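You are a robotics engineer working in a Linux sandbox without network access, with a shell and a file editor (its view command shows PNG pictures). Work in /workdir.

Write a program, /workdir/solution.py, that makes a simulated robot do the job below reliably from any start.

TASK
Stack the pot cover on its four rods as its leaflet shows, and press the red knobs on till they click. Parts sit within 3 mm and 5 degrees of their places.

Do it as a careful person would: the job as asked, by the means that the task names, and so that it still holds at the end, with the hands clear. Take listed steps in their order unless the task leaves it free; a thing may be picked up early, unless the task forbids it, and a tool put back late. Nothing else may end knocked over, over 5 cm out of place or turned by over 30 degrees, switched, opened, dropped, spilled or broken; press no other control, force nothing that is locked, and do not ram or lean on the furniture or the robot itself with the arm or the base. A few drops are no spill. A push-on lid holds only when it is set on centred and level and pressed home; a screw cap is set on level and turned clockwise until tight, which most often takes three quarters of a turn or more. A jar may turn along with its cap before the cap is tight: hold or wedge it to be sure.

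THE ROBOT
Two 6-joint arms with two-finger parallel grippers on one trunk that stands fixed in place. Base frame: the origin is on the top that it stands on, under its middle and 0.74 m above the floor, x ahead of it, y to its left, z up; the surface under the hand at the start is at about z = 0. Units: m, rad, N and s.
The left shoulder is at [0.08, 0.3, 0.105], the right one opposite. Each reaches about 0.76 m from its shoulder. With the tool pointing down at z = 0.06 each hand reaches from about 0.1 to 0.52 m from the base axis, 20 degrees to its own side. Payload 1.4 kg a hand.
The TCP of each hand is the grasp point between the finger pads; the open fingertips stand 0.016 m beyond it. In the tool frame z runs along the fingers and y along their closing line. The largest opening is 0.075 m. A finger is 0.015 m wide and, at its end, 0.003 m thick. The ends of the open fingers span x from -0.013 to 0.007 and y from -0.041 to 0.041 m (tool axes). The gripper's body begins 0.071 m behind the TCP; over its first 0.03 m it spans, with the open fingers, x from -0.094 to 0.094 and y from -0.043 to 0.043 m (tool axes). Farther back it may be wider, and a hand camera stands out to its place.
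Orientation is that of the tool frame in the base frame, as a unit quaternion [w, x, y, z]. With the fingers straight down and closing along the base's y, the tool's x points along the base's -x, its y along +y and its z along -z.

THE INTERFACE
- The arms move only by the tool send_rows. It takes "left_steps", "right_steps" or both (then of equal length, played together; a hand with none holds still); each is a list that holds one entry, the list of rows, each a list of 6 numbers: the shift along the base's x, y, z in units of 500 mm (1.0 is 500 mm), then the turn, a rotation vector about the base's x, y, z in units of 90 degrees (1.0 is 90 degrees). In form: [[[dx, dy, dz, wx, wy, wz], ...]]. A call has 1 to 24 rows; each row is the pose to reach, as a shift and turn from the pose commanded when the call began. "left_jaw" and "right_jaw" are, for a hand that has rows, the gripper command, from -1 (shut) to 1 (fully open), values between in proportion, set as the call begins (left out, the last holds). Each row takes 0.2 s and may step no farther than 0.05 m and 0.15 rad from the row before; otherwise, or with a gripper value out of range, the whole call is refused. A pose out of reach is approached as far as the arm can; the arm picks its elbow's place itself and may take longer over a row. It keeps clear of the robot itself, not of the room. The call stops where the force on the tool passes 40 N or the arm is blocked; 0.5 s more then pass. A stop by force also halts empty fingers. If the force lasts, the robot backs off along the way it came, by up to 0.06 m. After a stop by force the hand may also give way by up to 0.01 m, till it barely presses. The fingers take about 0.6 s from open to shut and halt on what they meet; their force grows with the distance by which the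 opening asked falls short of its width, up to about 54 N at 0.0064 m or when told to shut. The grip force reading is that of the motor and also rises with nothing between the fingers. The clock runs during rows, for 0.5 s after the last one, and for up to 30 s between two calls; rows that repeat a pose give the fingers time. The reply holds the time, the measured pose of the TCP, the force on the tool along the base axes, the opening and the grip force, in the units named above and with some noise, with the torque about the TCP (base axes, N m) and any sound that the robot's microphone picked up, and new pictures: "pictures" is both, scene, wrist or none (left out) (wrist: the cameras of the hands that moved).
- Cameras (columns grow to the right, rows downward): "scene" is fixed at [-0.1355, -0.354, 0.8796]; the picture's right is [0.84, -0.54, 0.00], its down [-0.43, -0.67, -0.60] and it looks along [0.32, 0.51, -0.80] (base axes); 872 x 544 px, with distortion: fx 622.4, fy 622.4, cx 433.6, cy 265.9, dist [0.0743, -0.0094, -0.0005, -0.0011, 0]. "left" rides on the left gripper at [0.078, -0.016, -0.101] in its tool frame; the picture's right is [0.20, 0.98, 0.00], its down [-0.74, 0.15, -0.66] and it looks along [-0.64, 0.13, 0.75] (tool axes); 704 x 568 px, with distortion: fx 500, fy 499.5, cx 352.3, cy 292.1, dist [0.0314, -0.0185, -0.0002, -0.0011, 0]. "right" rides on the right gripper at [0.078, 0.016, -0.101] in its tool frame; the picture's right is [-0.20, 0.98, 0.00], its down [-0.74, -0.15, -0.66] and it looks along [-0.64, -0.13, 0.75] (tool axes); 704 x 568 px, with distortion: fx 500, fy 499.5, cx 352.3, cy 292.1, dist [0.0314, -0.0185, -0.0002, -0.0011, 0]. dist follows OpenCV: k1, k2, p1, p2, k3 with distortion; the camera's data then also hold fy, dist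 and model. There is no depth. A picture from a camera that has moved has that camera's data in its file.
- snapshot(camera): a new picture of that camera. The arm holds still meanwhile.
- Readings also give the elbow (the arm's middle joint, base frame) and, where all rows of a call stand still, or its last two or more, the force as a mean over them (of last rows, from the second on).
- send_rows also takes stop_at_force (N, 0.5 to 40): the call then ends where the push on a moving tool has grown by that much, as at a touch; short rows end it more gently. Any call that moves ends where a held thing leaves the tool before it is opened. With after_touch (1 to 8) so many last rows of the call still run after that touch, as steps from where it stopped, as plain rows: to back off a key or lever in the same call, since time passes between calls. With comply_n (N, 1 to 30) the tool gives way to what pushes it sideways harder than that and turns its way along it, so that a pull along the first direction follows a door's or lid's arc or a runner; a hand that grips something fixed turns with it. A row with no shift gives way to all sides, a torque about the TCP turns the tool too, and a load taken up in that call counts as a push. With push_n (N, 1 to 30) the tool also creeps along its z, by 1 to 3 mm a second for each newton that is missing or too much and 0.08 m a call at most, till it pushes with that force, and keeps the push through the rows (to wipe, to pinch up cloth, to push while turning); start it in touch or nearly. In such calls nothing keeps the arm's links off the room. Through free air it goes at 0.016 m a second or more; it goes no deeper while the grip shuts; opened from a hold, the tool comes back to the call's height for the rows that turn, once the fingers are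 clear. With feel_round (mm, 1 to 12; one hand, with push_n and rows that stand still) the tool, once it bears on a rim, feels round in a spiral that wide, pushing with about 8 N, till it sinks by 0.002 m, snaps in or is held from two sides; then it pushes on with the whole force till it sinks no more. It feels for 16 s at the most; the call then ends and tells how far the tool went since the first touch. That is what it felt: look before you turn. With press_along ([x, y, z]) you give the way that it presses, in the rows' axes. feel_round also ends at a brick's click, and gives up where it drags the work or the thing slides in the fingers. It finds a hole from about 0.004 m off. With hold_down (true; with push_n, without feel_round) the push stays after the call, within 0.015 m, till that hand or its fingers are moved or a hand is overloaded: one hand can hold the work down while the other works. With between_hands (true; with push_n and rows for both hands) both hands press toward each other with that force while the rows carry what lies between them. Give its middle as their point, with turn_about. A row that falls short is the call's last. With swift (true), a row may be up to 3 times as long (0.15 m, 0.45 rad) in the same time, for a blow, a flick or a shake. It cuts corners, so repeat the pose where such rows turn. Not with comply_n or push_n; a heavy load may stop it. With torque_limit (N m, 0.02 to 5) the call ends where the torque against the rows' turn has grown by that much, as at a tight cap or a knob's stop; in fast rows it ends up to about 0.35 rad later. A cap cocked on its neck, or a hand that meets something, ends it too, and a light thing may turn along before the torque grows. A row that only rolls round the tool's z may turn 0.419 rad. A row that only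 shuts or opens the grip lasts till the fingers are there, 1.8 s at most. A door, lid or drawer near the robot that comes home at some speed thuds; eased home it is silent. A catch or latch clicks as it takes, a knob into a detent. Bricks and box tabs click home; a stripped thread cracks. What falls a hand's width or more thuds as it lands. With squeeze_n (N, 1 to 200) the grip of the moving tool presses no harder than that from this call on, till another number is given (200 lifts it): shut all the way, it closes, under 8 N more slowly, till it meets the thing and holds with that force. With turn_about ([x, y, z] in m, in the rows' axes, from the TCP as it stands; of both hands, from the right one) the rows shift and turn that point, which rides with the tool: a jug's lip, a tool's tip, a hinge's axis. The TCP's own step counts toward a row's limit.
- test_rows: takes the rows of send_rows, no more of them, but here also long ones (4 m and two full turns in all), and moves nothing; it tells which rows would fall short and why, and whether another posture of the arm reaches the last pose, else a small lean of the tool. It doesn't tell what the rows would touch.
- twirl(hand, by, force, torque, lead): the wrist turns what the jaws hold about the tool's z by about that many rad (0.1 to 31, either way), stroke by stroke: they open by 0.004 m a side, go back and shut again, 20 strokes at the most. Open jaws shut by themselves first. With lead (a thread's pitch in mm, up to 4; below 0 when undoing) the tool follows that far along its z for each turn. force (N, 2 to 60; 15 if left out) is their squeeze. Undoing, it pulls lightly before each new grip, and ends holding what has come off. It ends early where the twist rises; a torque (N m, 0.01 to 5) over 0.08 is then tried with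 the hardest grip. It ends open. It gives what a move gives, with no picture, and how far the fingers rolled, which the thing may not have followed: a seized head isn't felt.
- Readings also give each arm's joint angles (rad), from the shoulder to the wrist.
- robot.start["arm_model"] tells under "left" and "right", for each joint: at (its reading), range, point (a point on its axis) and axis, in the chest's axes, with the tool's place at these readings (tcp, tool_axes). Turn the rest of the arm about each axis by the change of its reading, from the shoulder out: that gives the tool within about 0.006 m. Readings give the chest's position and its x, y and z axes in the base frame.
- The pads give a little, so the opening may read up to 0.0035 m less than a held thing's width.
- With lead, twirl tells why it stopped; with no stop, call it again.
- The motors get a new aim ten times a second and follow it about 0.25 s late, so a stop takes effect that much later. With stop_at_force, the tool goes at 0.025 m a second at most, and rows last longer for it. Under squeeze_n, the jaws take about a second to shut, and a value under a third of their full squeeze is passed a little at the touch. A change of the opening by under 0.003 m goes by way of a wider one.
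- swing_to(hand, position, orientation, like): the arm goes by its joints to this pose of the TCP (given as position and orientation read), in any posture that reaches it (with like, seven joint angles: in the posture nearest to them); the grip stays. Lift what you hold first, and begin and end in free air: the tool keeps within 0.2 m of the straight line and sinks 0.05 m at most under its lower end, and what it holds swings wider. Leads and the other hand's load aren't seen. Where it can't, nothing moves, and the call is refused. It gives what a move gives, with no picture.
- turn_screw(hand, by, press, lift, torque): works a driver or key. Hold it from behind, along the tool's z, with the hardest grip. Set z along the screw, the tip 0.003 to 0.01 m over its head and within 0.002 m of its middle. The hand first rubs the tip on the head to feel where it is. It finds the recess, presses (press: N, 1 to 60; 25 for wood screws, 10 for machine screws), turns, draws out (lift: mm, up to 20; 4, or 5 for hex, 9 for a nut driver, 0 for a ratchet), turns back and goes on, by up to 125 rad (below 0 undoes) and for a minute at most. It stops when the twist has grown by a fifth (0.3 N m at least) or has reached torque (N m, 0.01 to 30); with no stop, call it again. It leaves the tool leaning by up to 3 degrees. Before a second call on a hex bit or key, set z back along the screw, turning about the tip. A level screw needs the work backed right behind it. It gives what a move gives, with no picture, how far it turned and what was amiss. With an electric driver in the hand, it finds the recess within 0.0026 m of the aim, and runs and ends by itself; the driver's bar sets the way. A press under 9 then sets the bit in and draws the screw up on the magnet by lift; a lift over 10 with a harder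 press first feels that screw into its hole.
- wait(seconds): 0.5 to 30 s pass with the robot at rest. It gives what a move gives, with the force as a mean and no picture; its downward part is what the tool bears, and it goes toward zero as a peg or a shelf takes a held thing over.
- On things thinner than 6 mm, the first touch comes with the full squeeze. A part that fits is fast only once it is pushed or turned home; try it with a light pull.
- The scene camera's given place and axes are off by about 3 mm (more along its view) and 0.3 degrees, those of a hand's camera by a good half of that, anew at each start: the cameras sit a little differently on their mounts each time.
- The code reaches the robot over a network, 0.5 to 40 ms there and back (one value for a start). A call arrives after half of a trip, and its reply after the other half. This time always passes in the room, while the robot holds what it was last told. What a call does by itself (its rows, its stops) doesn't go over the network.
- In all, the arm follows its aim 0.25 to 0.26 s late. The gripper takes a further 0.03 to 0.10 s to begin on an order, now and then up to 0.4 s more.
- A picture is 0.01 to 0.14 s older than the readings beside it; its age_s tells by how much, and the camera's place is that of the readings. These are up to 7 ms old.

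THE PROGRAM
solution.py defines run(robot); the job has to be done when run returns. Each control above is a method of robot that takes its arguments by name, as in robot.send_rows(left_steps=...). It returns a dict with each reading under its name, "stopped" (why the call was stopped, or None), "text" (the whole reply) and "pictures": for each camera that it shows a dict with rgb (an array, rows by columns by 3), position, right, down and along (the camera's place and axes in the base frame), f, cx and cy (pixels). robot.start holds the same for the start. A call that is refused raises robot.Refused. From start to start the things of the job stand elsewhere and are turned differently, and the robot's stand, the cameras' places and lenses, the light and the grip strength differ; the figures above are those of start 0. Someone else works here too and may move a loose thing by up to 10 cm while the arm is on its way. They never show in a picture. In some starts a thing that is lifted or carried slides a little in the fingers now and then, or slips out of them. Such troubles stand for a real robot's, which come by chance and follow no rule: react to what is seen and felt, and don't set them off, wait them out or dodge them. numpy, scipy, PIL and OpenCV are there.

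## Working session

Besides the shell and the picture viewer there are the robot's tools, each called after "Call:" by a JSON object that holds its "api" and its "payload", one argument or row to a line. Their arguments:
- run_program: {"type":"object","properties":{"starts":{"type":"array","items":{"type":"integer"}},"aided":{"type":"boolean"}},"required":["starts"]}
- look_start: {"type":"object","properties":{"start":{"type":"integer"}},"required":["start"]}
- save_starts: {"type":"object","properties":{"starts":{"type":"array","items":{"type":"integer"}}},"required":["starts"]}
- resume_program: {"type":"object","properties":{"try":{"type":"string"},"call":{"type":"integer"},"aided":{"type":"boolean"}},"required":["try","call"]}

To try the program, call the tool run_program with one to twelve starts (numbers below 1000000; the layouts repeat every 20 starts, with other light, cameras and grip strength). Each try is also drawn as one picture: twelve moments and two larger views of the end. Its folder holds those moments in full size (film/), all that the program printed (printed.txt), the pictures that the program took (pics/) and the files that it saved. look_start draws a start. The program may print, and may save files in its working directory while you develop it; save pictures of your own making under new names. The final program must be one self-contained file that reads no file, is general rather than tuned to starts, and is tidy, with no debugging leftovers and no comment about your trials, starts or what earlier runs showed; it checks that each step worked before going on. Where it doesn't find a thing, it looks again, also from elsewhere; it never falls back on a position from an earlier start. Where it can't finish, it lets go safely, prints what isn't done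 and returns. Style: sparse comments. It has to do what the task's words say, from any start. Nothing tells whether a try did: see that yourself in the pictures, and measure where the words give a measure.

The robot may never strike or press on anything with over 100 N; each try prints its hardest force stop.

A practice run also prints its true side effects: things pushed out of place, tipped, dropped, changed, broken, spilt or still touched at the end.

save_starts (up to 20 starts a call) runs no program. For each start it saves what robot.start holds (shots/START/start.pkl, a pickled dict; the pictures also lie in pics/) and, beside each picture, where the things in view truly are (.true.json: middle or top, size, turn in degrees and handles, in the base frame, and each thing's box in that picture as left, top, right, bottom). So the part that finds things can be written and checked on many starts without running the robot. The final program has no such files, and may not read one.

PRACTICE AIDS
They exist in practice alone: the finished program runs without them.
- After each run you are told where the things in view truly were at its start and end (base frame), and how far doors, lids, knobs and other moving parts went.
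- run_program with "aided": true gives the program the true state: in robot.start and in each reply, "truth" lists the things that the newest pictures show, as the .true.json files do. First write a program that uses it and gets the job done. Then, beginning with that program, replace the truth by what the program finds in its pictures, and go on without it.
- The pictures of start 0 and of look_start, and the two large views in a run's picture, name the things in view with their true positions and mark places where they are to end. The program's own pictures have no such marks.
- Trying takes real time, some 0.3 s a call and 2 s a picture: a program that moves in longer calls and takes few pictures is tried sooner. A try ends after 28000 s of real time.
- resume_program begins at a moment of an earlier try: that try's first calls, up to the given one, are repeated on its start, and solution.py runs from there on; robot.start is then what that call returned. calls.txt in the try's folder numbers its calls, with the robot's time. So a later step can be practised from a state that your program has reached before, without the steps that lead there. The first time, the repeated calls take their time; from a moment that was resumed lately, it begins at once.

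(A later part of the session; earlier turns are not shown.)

View /workdir/pics/m0.png

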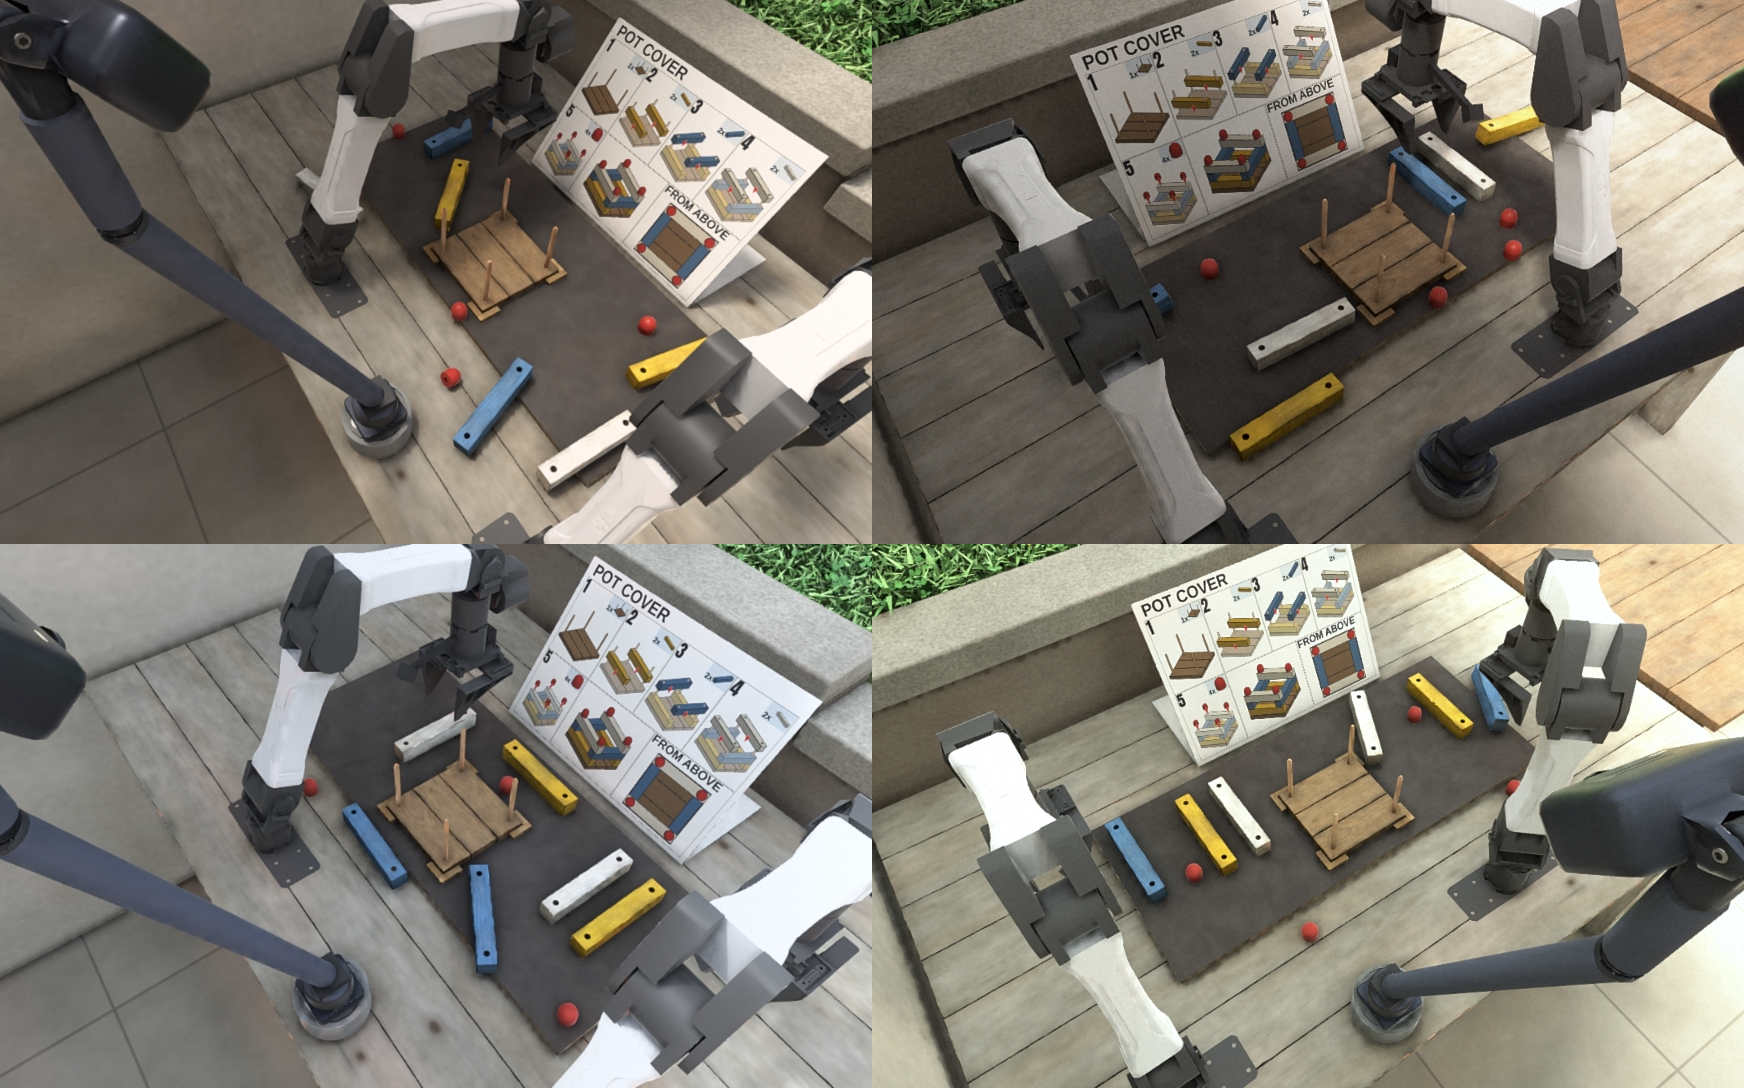

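View /workdir/pics/m1.png

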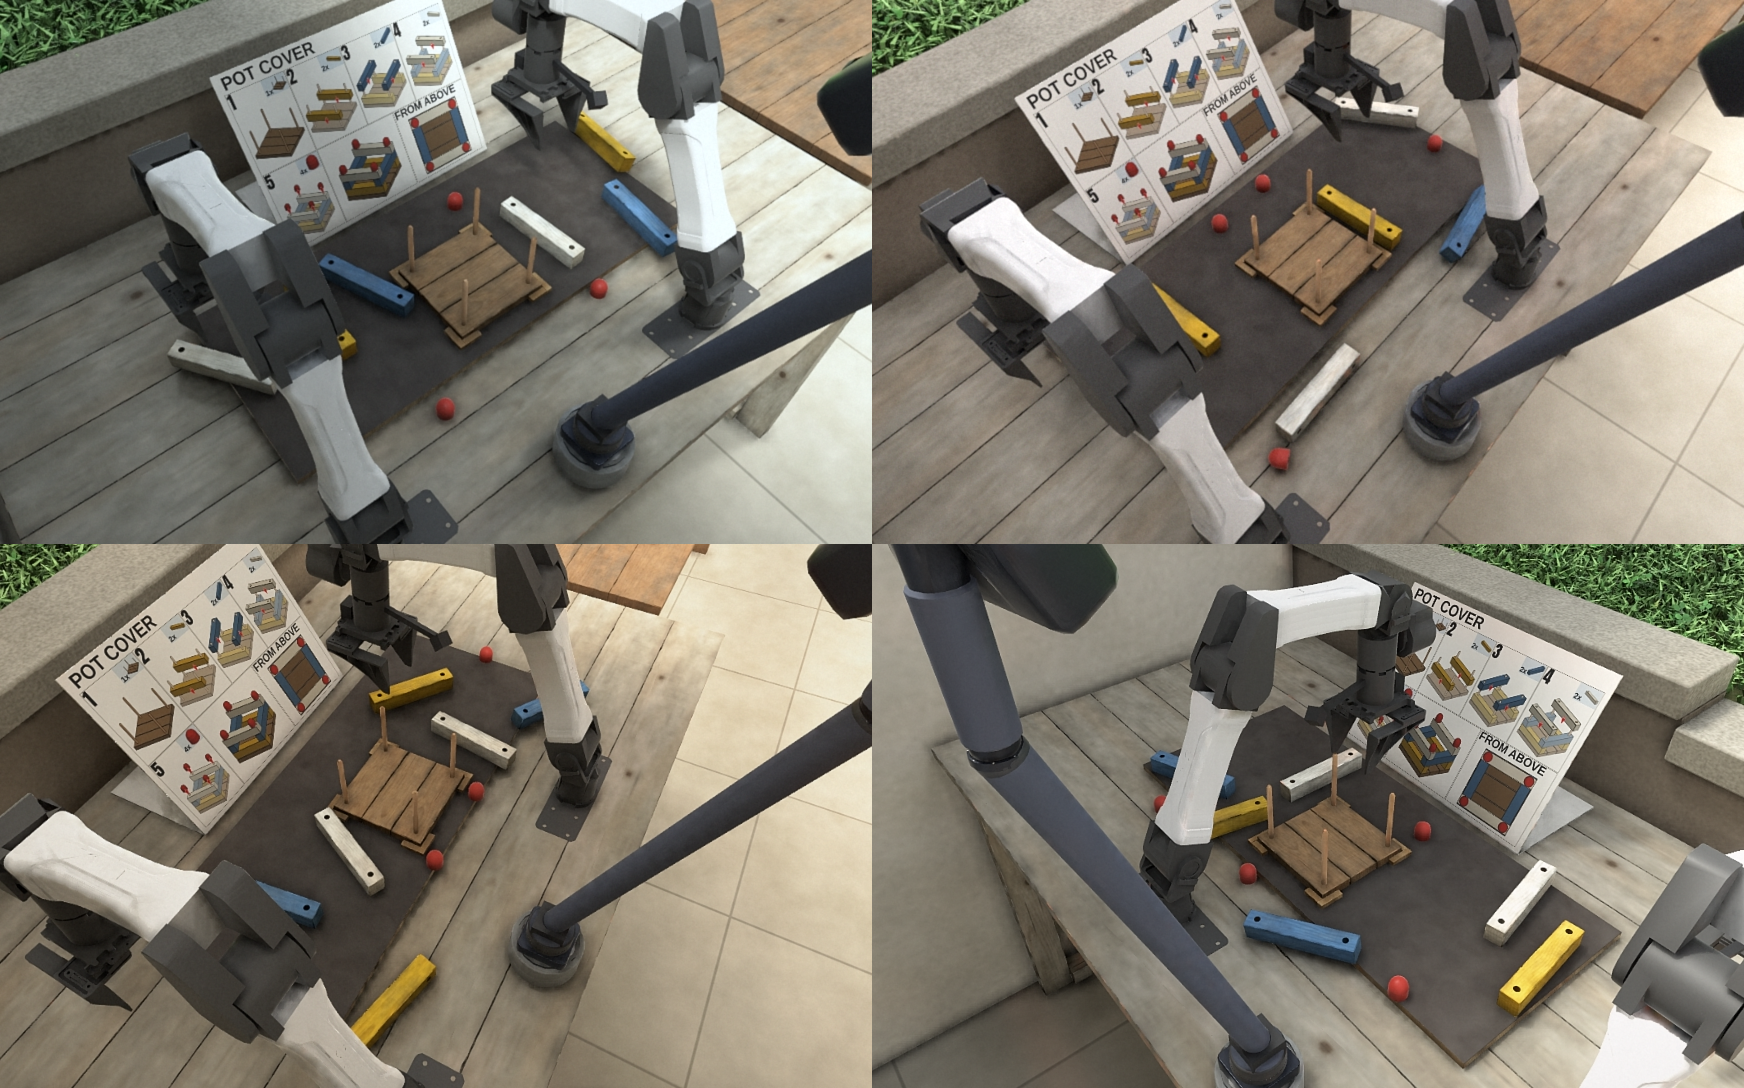

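View /workdir/pics/m2.png

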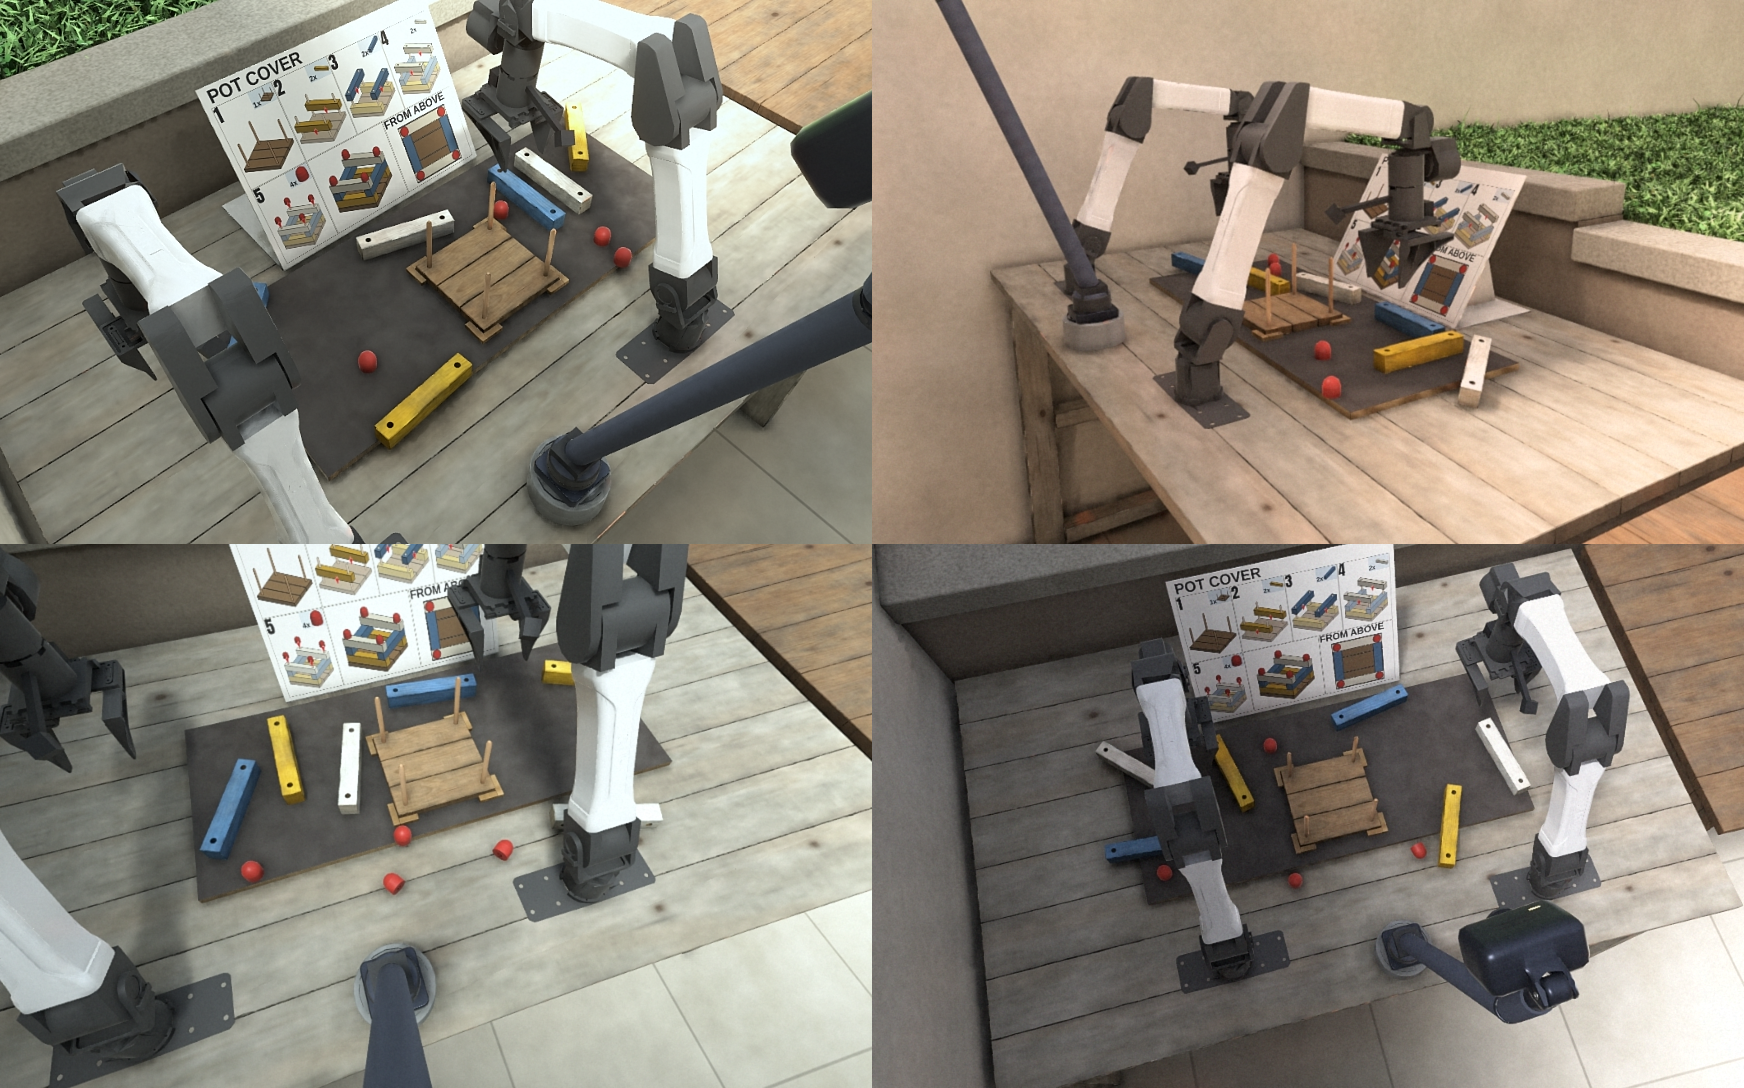

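View /workdir/pics/m3.png

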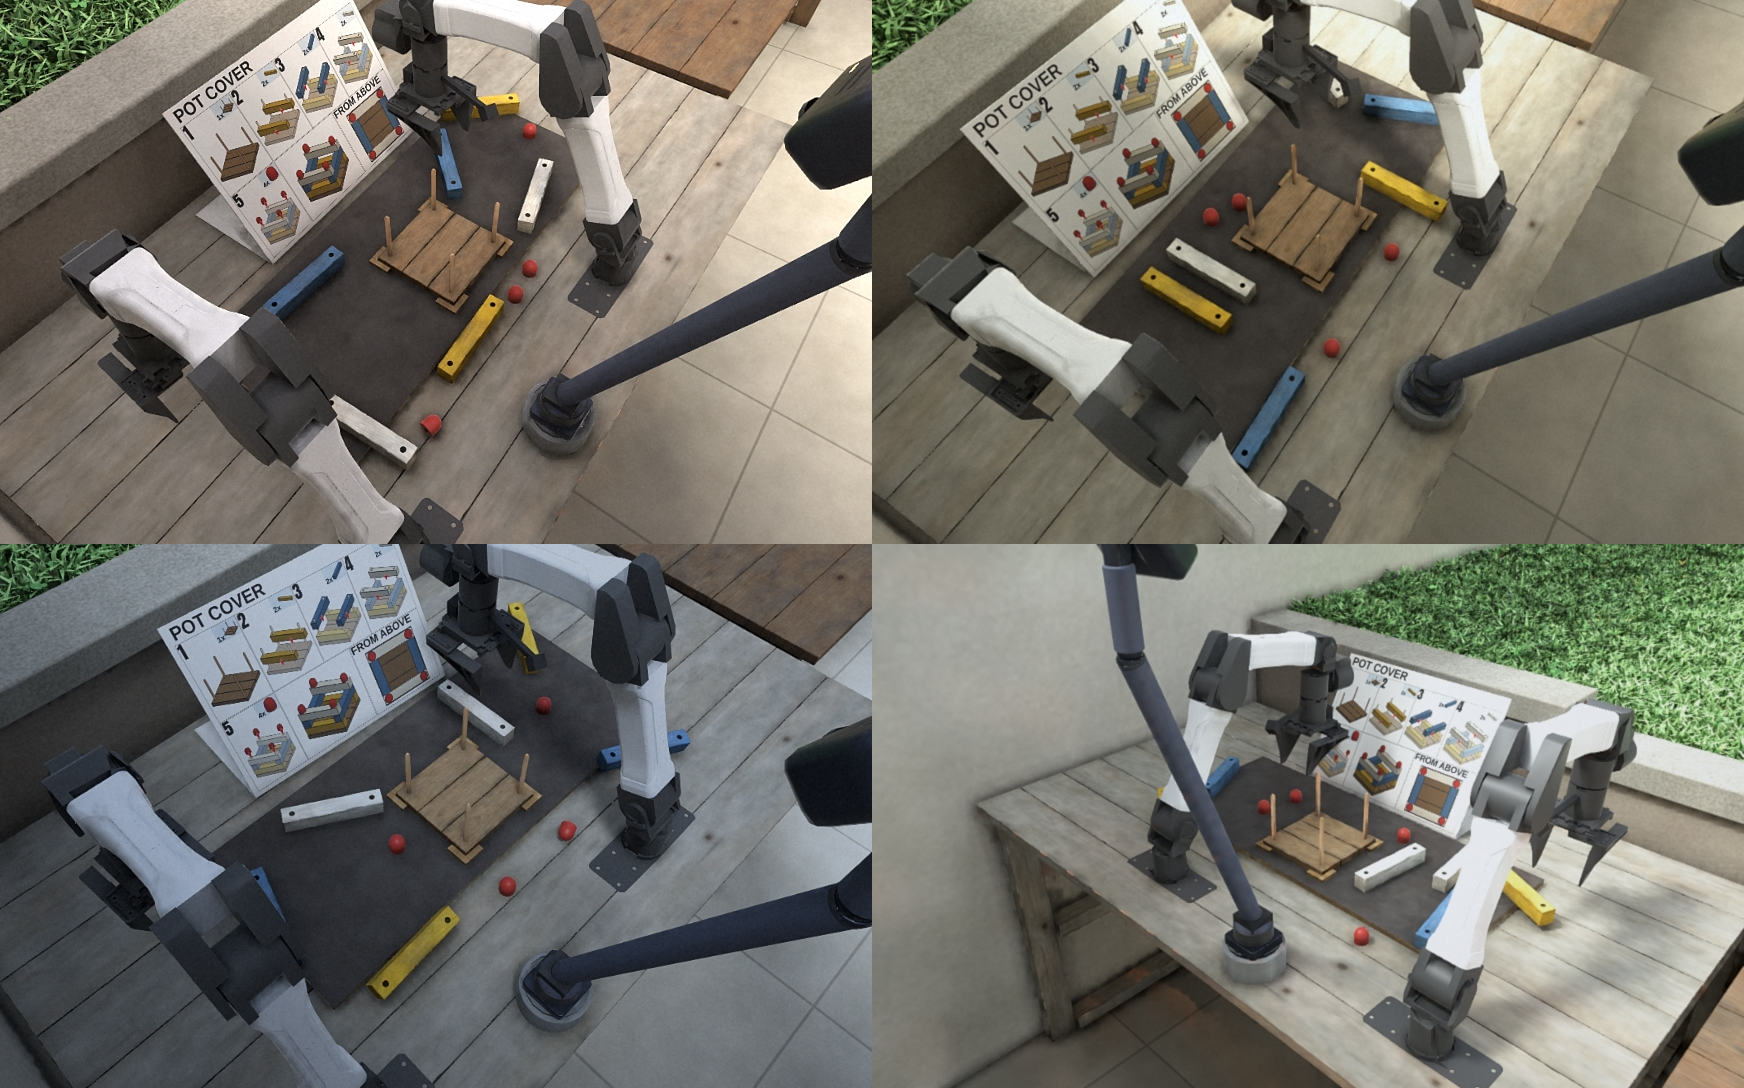

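View /workdir/pics/m4.png

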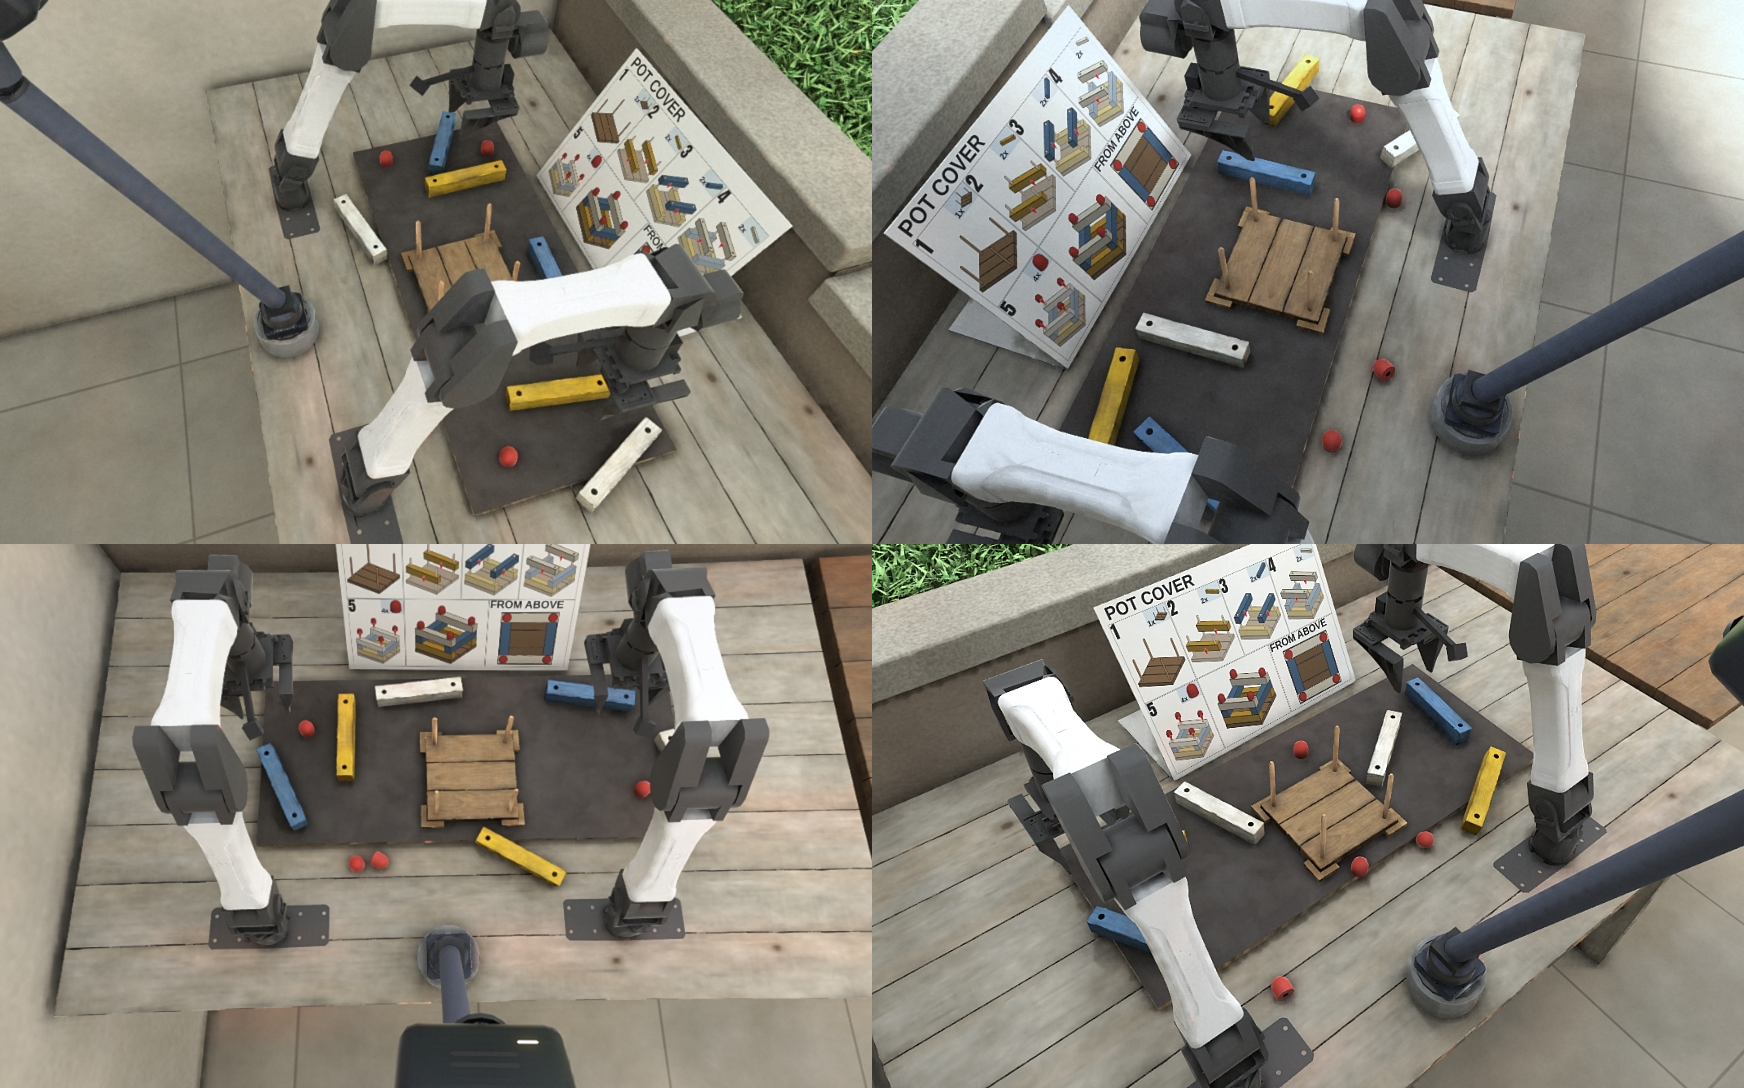

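```bash
cd /workdir; python3 -c "
import cv2,numpy as np
a=cv2.imread('shots/8/pics/000_scene.png')[0:350,180:600]
cv2.imwrite('pics/z.png',cv2.resize(a,None,fx=3.5,fy=3.5,interpolation=cv2.INTER_CUBIC))
import pickle
np.set_printoptions(precision=4,suppress=True,linewidth=200)
for s in range(20):
    d=pickle.load(open(f'shots/{s}/start.pkl','rb'))
    p=d['pictures']
    print(s,p['scene']['position'],p['scene']['f'],p['left']['f'],p['left']['cx'],p['left']['cy'],p['left']['dist'],p['right']['f'],p['left']['rgb'].shape,d['left_position'],d['right_position'],d['chest position'],d['arm_model']['left']['point'][0], p['left']['position'])
"
```

```text
0 [-0.1355 -0.354   0.8796] 622.4 500.0 352.3 292.1 [ 0.0314 -0.0185 -0.0002 -0.0011  0.    ] 500.0 (568, 704, 3) [0.3978, 0.2979, 0.134] [0.3975, -0.2982, 0.1317] [-0.0001, -0.0002, 0.1049] [0.06, 0.3, -0.0409] [0.3205 0.282  0.2342]
1 [-0.2066  0.3723  0.8773] 734.1 500.0 352.3 292.1 [ 0.0314 -0.0185 -0.0002 -0.0011  0.    ] 500.0 (568, 704, 3) [0.3997, 0.2978, 0.1188] [0.3976, -0.2983, 0.1311] [-0.0001, 0.0, 0.105] [0.06, 0.3, -0.0409] [0.3211 0.2822 0.2185]
2 [-0.0806 -0.3465  0.8825] 655.6 500.0 352.3 292.1 [ 0.0314 -0.0185 -0.0002 -0.0011  0.    ] 500.0 (568, 704, 3) [0.3995, 0.2977, 0.1165] [0.399, -0.2978, 0.1308] [0.0001, -0.0, 0.105] [0.06, 0.3, -0.0409] [0.321  0.2817 0.2164]
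3 [-0.1759  0.2631  0.9665] 652.1 500.0 352.3 292.1 [ 0.0314 -0.0185 -0.0002 -0.0011  0.    ] 500.0 (568, 704, 3) [0.3998, 0.2977, 0.1139] [0.2356, -0.4974, 0.1309] [-0.0, -0.0001, 0.105] [0.06, 0.3, -0.0409] [0.3213 0.2818 0.2138]
4 [-0.2226  0.4288  0.92  ] 735.5 500.0 352.3 292.1 [ 0.0314 -0.0185 -0.0002 -0.0011  0.    ] 500.0 (568, 704, 3) [0.3969, 0.2983, 0.1227] [0.3997, -0.2979, 0.1308] [0.0, -0.0, 0.1049] [0.06, 0.3, -0.0409] [0.3199 0.2816 0.2238]
5 [-0.1292  0.4277  0.9015] 687.1 500.0 352.3 292.1 [ 0.0314 -0.0185 -0.0002 -0.0011  0.    ] 500.0 (568, 704, 3) [0.3962, 0.2976, 0.1319] [0.3988, -0.298, 0.1307] [-0.0001, -0.0001, 0.1051] [0.06, 0.3, -0.0409] [0.3192 0.2822 0.2328]
6 [-0.0384  0.4231  0.8648] 653.5 500.0 352.3 292.1 [ 0.0314 -0.0185 -0.0002 -0.0011  0.    ] 500.0 (568, 704, 3) [0.3988, 0.298, 0.1256] [0.3976, -0.2978, 0.1307] [-0.0001, -0.0002, 0.105] [0.06, 0.3, -0.0409] [0.3205 0.2815 0.2258]
7 [-0.2418 -0.3842  0.7948] 735.5 500.0 352.3 292.1 [ 0.0314 -0.0185 -0.0002 -0.0011  0.    ] 500.0 (568, 704, 3) [0.3986, 0.2979, 0.13] [0.3984, -0.2978, 0.1306] [-0.0, 0.0002, 0.1051] [0.06, 0.3, -0.0409] [0.3207 0.2818 0.2305]
8 [-0.1939  0.3844  0.9123] 735.5 500.0 352.3 292.1 [ 0.0314 -0.0185 -0.0002 -0.0011  0.    ] 500.0 (568, 704, 3) [0.3972, 0.2975, 0.1367] [0.3972, -0.2984, 0.1294] [0.0, -0.0, 0.105] [0.06, 0.3, -0.0409] [0.3195 0.2817 0.2374]
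9 [-0.3256 -1.2158  0.4655] 735.5 500.0 352.3 292.1 [ 0.0314 -0.0185 -0.0002 -0.0011  0.    ] 500.0 (568, 704, 3) [0.3979, 0.2983, 0.1347] [0.3971, -0.2984, 0.131] [0.0001, -0.0, 0.105] [0.06, 0.3, -0.0409] [0.3208 0.2827 0.2351]
10 [-0.0975 -0.0206  0.6278] 449.0 500.0 352.3 292.1 [ 0.0314 -0.0185 -0.0002 -0.0011  0.    ] 500.0 (568, 704, 3) [0.3991, 0.2979, 0.1203] [0.3996, -0.298, 0.1307] [0.0, -0.0, 0.1048] [0.06, 0.3, -0.0409] [0.3207 0.2822 0.2202]
11 [-0.1927  0.2275  1.3472] 735.5 500.0 352.3 292.1 [ 0.0314 -0.0185 -0.0002 -0.0011  0.    ] 500.0 (568, 704, 3) [0.3983, 0.2977, 0.131] [0.3982, -0.2983, 0.1307] [0.0001, 0.0001, 0.1051] [0.06, 0.3, -0.0409] [0.3205 0.2823 0.2314]
12 [-0.0875  0.4216  0.9503] 667.9 500.0 352.3 292.1 [ 0.0314 -0.0185 -0.0002 -0.0011  0.    ] 500.0 (568, 704, 3) [0.3993, 0.2978, 0.121] [0.3986, -0.298, 0.1309] [-0.0002, 0.0001, 0.1051] [0.06, 0.3, -0.0409] [0.3215 0.2823 0.2213]
13 [-0.0308  0.3913  0.9906] 674.5 500.0 352.3 292.1 [ 0.0314 -0.0185 -0.0002 -0.0011  0.    ] 500.0 (568, 704, 3) [0.398, 0.2976, 0.1313] [0.3983, -0.2984, 0.1307] [0.0001, 0.0, 0.1049] [0.06, 0.3, -0.0409] [0.3208 0.2819 0.2316]
14 [-0.1071  0.3494  0.9845] 707.6 500.0 352.3 292.1 [ 0.0314 -0.0185 -0.0002 -0.0011  0.    ] 500.0 (568, 704, 3) [0.398, 0.2976, 0.1357] [0.3974, -0.2975, 0.1307] [0.0001, -0.0001, 0.105] [0.06, 0.3, -0.0409] [0.3198 0.2819 0.2361]
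15 [-0.6004 -0.689   0.8155] 735.5 500.0 352.3 292.1 [ 0.0314 -0.0185 -0.0002 -0.0011  0.    ] 500.0 (568, 704, 3) [0.3994, 0.2981, 0.1162] [0.3992, -0.2976, 0.1308] [0.0001, 0.0001, 0.1049] [0.06, 0.3, -0.0409] [0.3208 0.2822 0.2163]
16 [ 0.0723 -0.5931  0.9495] 636.5 500.0 352.3 292.1 [ 0.0314 -0.0185 -0.0002 -0.0011  0.    ] 500.0 (568, 704, 3) [0.4, 0.2982, 0.1143] [0.3984, -0.2979, 0.1308] [0.0001, -0.0, 0.105] [0.06, 0.3, -0.0409] [0.3217 0.282  0.2139]
17 [0.1007 0.4121 0.9576] 735.5 500.0 352.3 292.1 [ 0.0314 -0.0185 -0.0002 -0.0011  0.    ] 500.0 (568, 704, 3) [0.3983, 0.2977, 0.1348] [0.3997, -0.2983, 0.1304] [-0.0002, 0.0002, 0.1049] [0.06, 0.3, -0.0409] [0.3208 0.2817 0.2354]
18 [-0.0596  0.0252  1.0463] 605.4 500.0 352.3 292.1 [ 0.0314 -0.0185 -0.0002 -0.0011  0.    ] 500.0 (568, 704, 3) [0.3983, 0.2979, 0.1322] [0.3976, -0.2982, 0.1309] [0.0001, -0.0001, 0.1051] [0.06, 0.3, -0.0409] [0.3207 0.2824 0.2324]
19 [-0.1928  0.3924  0.8638] 659.4 500.0 352.3 292.1 [ 0.0314 -0.0185 -0.0002 -0.0011  0.    ] 500.0 (568, 704, 3) [0.3996, 0.2981, 0.1171] [0.3981, -0.2982, 0.1309] [0.0003, 0.0002, 0.1051] [0.06, 0.3, -0.0409] [0.3216 0.2818 0.2171]
```

View /workdir/pics/z.png

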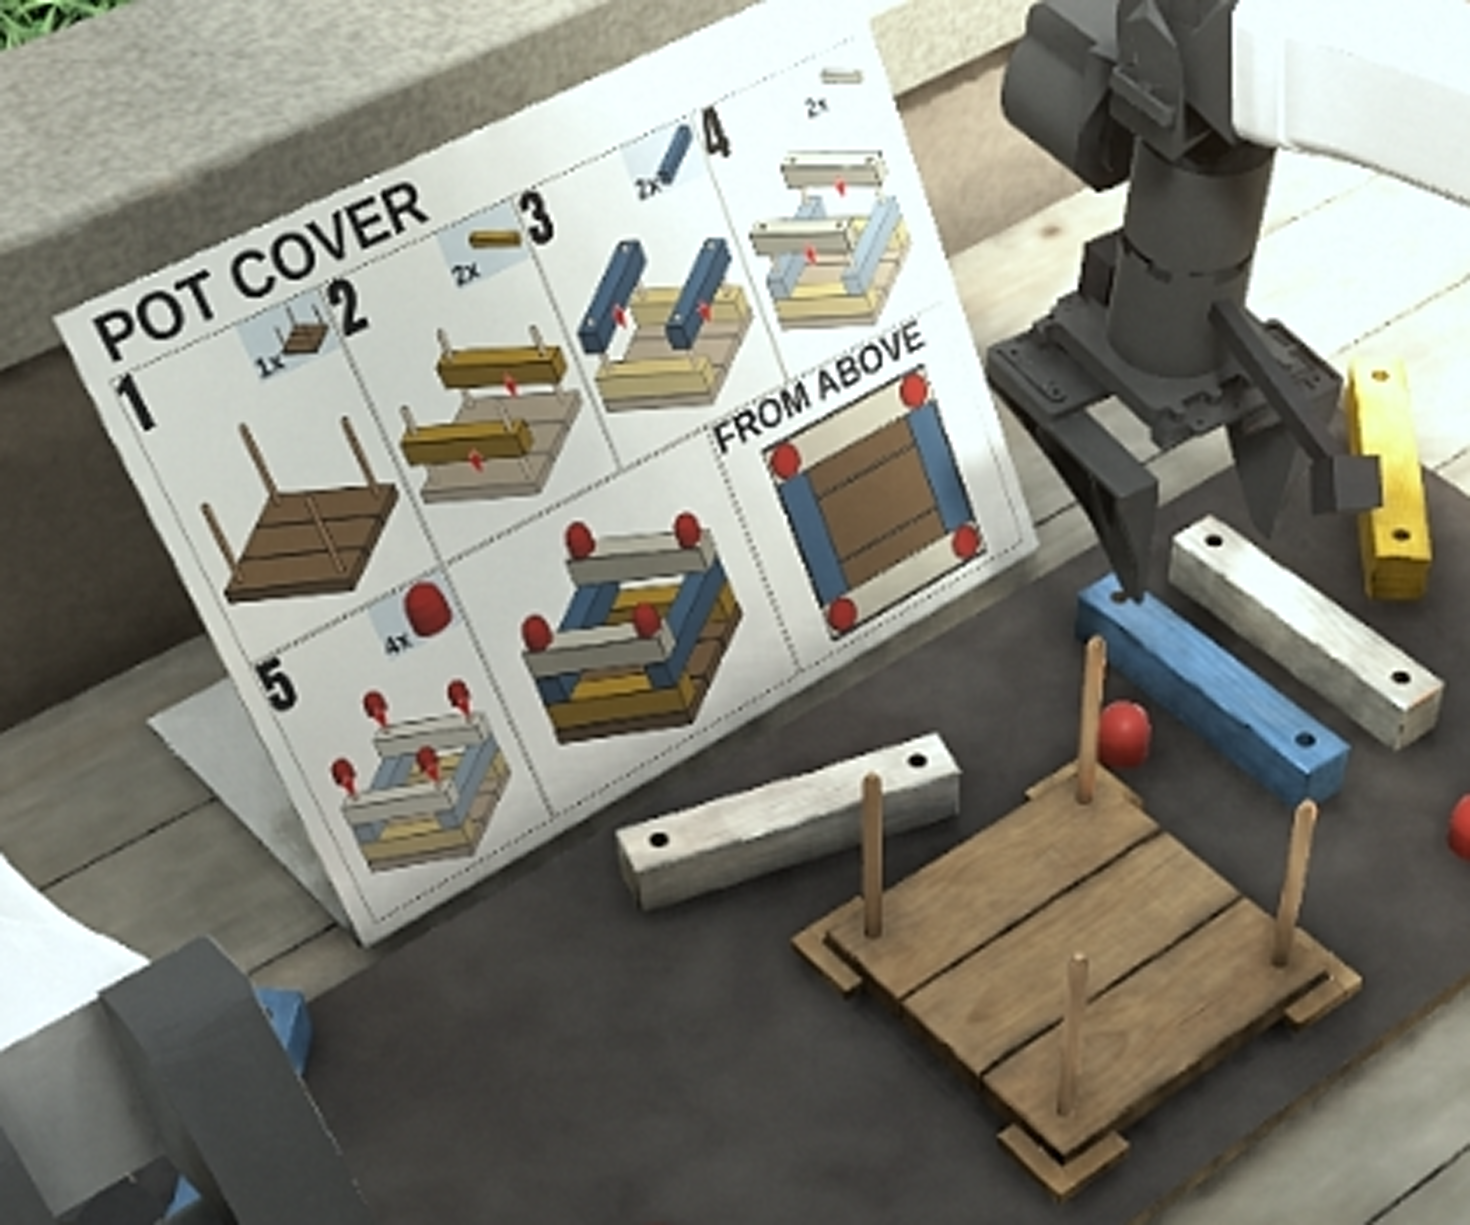

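```bash
mkdir -p /workdir/dev && cd /workdir && cat > dev/kin0.py <<'EOF'
import numpy as np, pickle, time, os
from scipy.spatial.transform import Rotation as Rot
J=[0,1,3,4,5,6]
def rv(v): return Rot.from_rotvec(v).as_matrix()
def lg(R): return Rot.from_matrix(R).as_rotvec()
def quat(q): return Rot.from_quat([q[1],q[2],q[3],q[0]]).as_matrix()
class Chain:
    def __init__(s,m):
        s.at=np.array(m['at'])[J]; s.rng=np.array(m['range'])[J]
        s.pt=np.array(m['point'])[J]+[0,0,0.105]
        a=np.array(m['axis'])[J]; s.ax=a/np.linalg.norm(a,axis=1)[:,None]
        s.tcp=np.array(m['tcp'])+[0,0,0.105]
        u,_,v=np.linalg.svd(np.array(m['tool_axes']).T); s.R0=u@v
    def fk(s,q,jac=False):
        R=np.eye(3); t=np.zeros(3); P=[];A=[]
        for i in range(6):
            P.append(R@s.pt[i]+t); A.append(R@s.ax[i])
            r=rv(s.ax[i]*(q[i]-s.at[i]))
            t=R@(s.pt[i]-r@s.pt[i])+t; R=R@r
        p=R@s.tcp+t
        if jac:
            A=np.array(A);P=np.array(P)
            return p,R@s.R0,np.vstack([np.cross(A,p-P).T,A.T])
        return p,R@s.R0
    def ik(s,p,R,q):
        q=np.array(q,float)
        for k in range(60):
            a,B,Jm=s.fk(q,True)
            e=np.r_[p-a,lg(R@B.T)]
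            if np.abs(e).max()<1e-6: break
            d=np.linalg.solve(Jm.T@Jm+1e-5*np.eye(6),Jm.T@e)
            q+=d*min(1,0.4/np.abs(d).max())
        ok=np.abs(e).max()<1e-4 and (q>s.rng[:,0]).all() and (q<s.rng[:,1]).all()
        return q,ok
DOWN=np.diag([-1.,1,-1])
def tool(yaw,pitch=0,roll=0):
    return rv([0,0,np.radians(yaw)])@rv([0,-np.radians(pitch),0])@rv([np.radians(roll),0,0])@DOWN
class Arm:
    def __init__(s,robot,h,log):
        s.r=robot;s.h=h;s.log=log;s.c=Chain(robot.start['arm_model'][h]);s.see(robot.start)
        s.cp=s.p.copy();s.cR=s.R.copy()
    def see(s,r):
        s.p=np.array(r[s.h+'_position']);s.R=quat(r[s.h+'_orientation']);s.q=np.array(r[s.h+'_joint angles'])[J];s.last=r
    def go(s,p,R,hold=0,tag='',step=0.04,**kw):
        p=np.array(p,float)
        d=p-s.cp;w=lg(R@s.cR.T)
        n=max(1,int(np.ceil(max(np.linalg.norm(d)/step,np.linalg.norm(w)/0.13))))
        rows=[list(np.r_[d*k/n/0.5,w*k/n/(np.pi/2)]) for k in range(1,n+1)]
        rows+=[rows[-1]]*hold
        r=s.r.send_rows(**{s.h+'_steps':[rows]},**kw)
        s.cp=p;s.cR=R;s.see(r)
        s.log.append(dict(h=s.h,cp=p,cR=R,r=r,tag=tag))
        return r
EOF
cat dev/kin0.py > solution.py; cat >> solution.py <<'EOF'
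def run(robot):
    np.set_printoptions(precision=4,suppress=True,linewidth=200)
    print(os.getcwd(), [m for m in dir(robot) if not m.startswith('_')])
    log=[]
    a=Arm(robot,'left',log)
    t=time.time()
    r=a.go(a.cp,a.cR); print(r['text']); print([k for k in r])
    print(robot.test_rows(left_steps=[[[0,0,0.4,0,0,0]]]))
    print(robot.test_rows(left_steps=[[[0,0,0.0,0,0,0]]]))
    rng=np.random.default_rng(0)
    cam=np.array([0.078,-0.016,-0.101]); look=np.array([-0.42,0.09,0.9]); look/=np.linalg.norm(look)
    a.go([0.37,0.3,0.19],tool(0,15))
    n=0
    while n<24:
        R=tool(rng.uniform(-120,70),rng.uniform(-25,25),rng.uniform(-25,25))
        d=rng.uniform(0.25,0.4)
        p=np.array([0.315,0.15,0.05])-R@(look*d+cam)
        q,ok=a.c.ik(p,R,a.c.at)
        if not ok or p[2]<0.185 or p[0]<0.2 or p[0]>0.45 or q[3]>1.5: continue
        if np.linalg.norm(lg(R@a.cR.T))>2.5: continue
        n+=1
        r=a.go(p,R,hold=2,pictures='wrist')
        print(n,r['stopped'],(a.p-p)*1000,np.degrees(lg(a.R@R.T)),a.q-q,r['left_force'],round(time.time()-t,1))
    s=robot.snapshot(camera='scene'); print(s.keys(), s['text'])
    pickle.dump((robot.start,log),open('log.pkl','wb'))
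EOF
```

```text
(no output)
```

Call:
{"api": "run_program", "payload": {
  "starts": [0],
  "aided": true
}}

```text
start 0: the program ran to its end; ended at 70 s after 29 calls; force stops 0; side effects: none; picture: runs/002_start0/film.png
truly, at the start (base frame, m): yellow slat middle [0.337, 0.317, 0.027], turned -137.0 degrees; yellow slat middle [0.434, -0.162, 0.027], turned -10.0 degrees; blue slat middle [0.44, 0.449, 0.027], turned -175.0 degrees; blue slat middle [0.156, -0.073, 0.023], turned -162.0 degrees; white slat middle [0.142, 0.444, 0.014], turned -75.0 degrees; white slat middle [0.228, -0.197, 0.027], turned 179.0 degrees; post knob middle [0.343, 0.528, 0.026], turned 127.0 degrees; post knob middle [0.204, 0.092, 0.026], turned 9.0 degrees; post knob middle [0.133, 0.003, 0.012], turned 141.0 degrees; post knob middle [0.445, -0.09, 0.026], turned -92.0 degrees; slat board middle [0.36, 0.15, 0.01], turned -90.0 degrees; pot cover floor middle [0.315, 0.15, 0.071], turned -90.0 degrees; pot cover leaflet middle [0.632, 0.117, 0.133], turned -90.0 degrees
truly, at the end (base frame, m): yellow slat middle [0.337, 0.317, 0.027], turned -137.0 degrees; yellow slat middle [0.434, -0.162, 0.027], turned -10.0 degrees; blue slat middle [0.44, 0.449, 0.027], turned -175.0 degrees; blue slat middle [0.156, -0.073, 0.023], turned -162.0 degrees; white slat middle [0.142, 0.444, 0.014], turned -75.0 degrees; white slat middle [0.228, -0.197, 0.027], turned 179.0 degrees; post knob middle [0.204, 0.092, 0.026], turned 9.0 degrees; post knob middle [0.133, 0.003, 0.012], turned 141.0 degrees; post knob middle [0.445, -0.09, 0.026], turned -92.0 degrees; pot cover floor middle [0.315, 0.15, 0.071], turned -90.0 degrees; slat board middle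 [0.36, 0.15, 0.01], turned -90.0 degrees
1 -0.0017  0.0006 -0.0025 -0.0012] [1.2, -0.4, 0.6] 32.6
7 None [ 0.7011  0.7423 -0.1417] [ 0.0236 -0.202  -0.1402] [-0.0038 -0.0017  0.0019 -0.0022 -0.0012 -0.0066] [0.9, -1.4, 1.1] 38.8
8 None [-0.6532  1.0312  0.8946] [ 0.0942 -0.0046  0.0656] [-0.0016 -0.0028 -0.0016  0.0066  0.003  -0.001 ] [-3.4, 0.7, -2.7] 41.6
9 None [ 0.4879 -0.8708 -0.3013] [-0.0327  0.1212 -0.4845] [ 0.0017  0.0027 -0.0002 -0.0029 -0.0024 -0.005 ] [0.2, 0.0, -1.0] 45.0
10 None [-0.2911  0.184  -0.9159] [ 0.495  -0.1307 -0.1853] [ 0.0045 -0.0009  0.0011 -0.0016  0.0083  0.0015] [-0.1, -0.9, 1.1] 49.9
11 None [-0.2923 -0.737  -0.3574] [-0.0835  0.1649  0.236 ] [ 0.0016  0.0026 -0.0002  0.0006 -0.002   0.0058] [0.8, -1.1, 0.4] 53.5
12 None [-0.247 -0.174 -0.52 ] [ 0.2885  0.0353 -0.3364] [ 0.0041  0.003  -0.0023  0.003   0.0039 -0.0006] [-0.7, 0.8, -0.3] 59.3
13 None [ 0.3898 -0.012   0.0102] [ 0.02   -0.025   0.1736] [ 0.0001  0.0022 -0.0003 -0.0008  0.0002  0.0012] [0.2, -2.2, 1.8] 63.9
14 None [-0.4045  0.1988 -0.7111] [-0.1391 -0.2736  0.2326] [ 0.0015 -0.0044  0.0076 -0.007   0.0026  0.0047] [-2.2, 0.3, -2.1] 68.6
15 None [0.1465 0.4279 0.0713] [ 0.1263  0.0515 -0.3678] [-0.0002  0.0015 -0.0019  0.0017  0.0015 -0.006 ] [0.7, -1.8, 1.9] 71.8
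16 None [-0.5363 -0.0281  0.1771] [ 0.0415 -0.1581 -0.0959] [ 0.0008 -0.0044  0.0035 -0.0025  0.0015 -0.0001] [1.4, -0.6, 1.3] 76.0
17 None [ 0.1416  0.0713 -0.5229] [ 0.0769  0.2027 -0.1913] [-0.0013  0.0035 -0.0008  0.0008 -0.0013 -0.0058] [2.3, 0.3, 1.3] 82.0
18 None [-0.7929 -1.0508 -0.8738] [-0.1602  0.0058 -0.0002] [ 0.0055 -0.0005  0.0039 -0.0011  0.0013  0.0072] [1.6, -0.2, 1.4] 88.0
19 None [ 0.2405  0.6008 -0.5238] [ 0.3411 -0.0841 -0.1799] [ 0.0005 -0.0001 -0.0003 -0.0006  0.0059 -0.0016] [0.3, -0.5, 0.1] 94.3
20 None [-0.0536 -0.5594 -0.27  ] [-0.1564  0.3038  0.2366] [-0.001   0.0023 -0.0011  0.0002 -0.0018  0.0035] [-0.5, 0.7, -0.8] 98.6
21 None [0.1969 0.3258 1.1095] [ 0.02   -0.1355 -0.4388] [-0.0008  0.0005 -0.0051  0.0037  0.0011 -0.0073] [-0.5, 2.3, -2.9] 102.8
22 None [ 0.6893  1.0638 -0.7068] [ 0.1264 -0.1189  0.1588] [-0.0031 -0.0015  0.004  -0.0038  0.0016 -0.0017] [0.6, -0.5, -0.1] 106.1
23 None [ 0.1339 -0.2204 -0.2723] [ 0.0277 -0.1328 -0.0432] [ 0.0026 -0.0012  0.0026 -0.0031  0.0015  0.0003] [0.8, -0.7, 1.3] 110.5
24 None [ 1.4055 -0.325   0.0168] [ 0.0926 -0.0857  0.1218] [ 0.0006  0.0039 -0.0019 -0.0042  0.0022  0.003 ] [-0.9, -0.7, -1.8] 115.2
dict_keys(['stopped', 'text', 'taken', 'truth', 'pictures']) taken
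```

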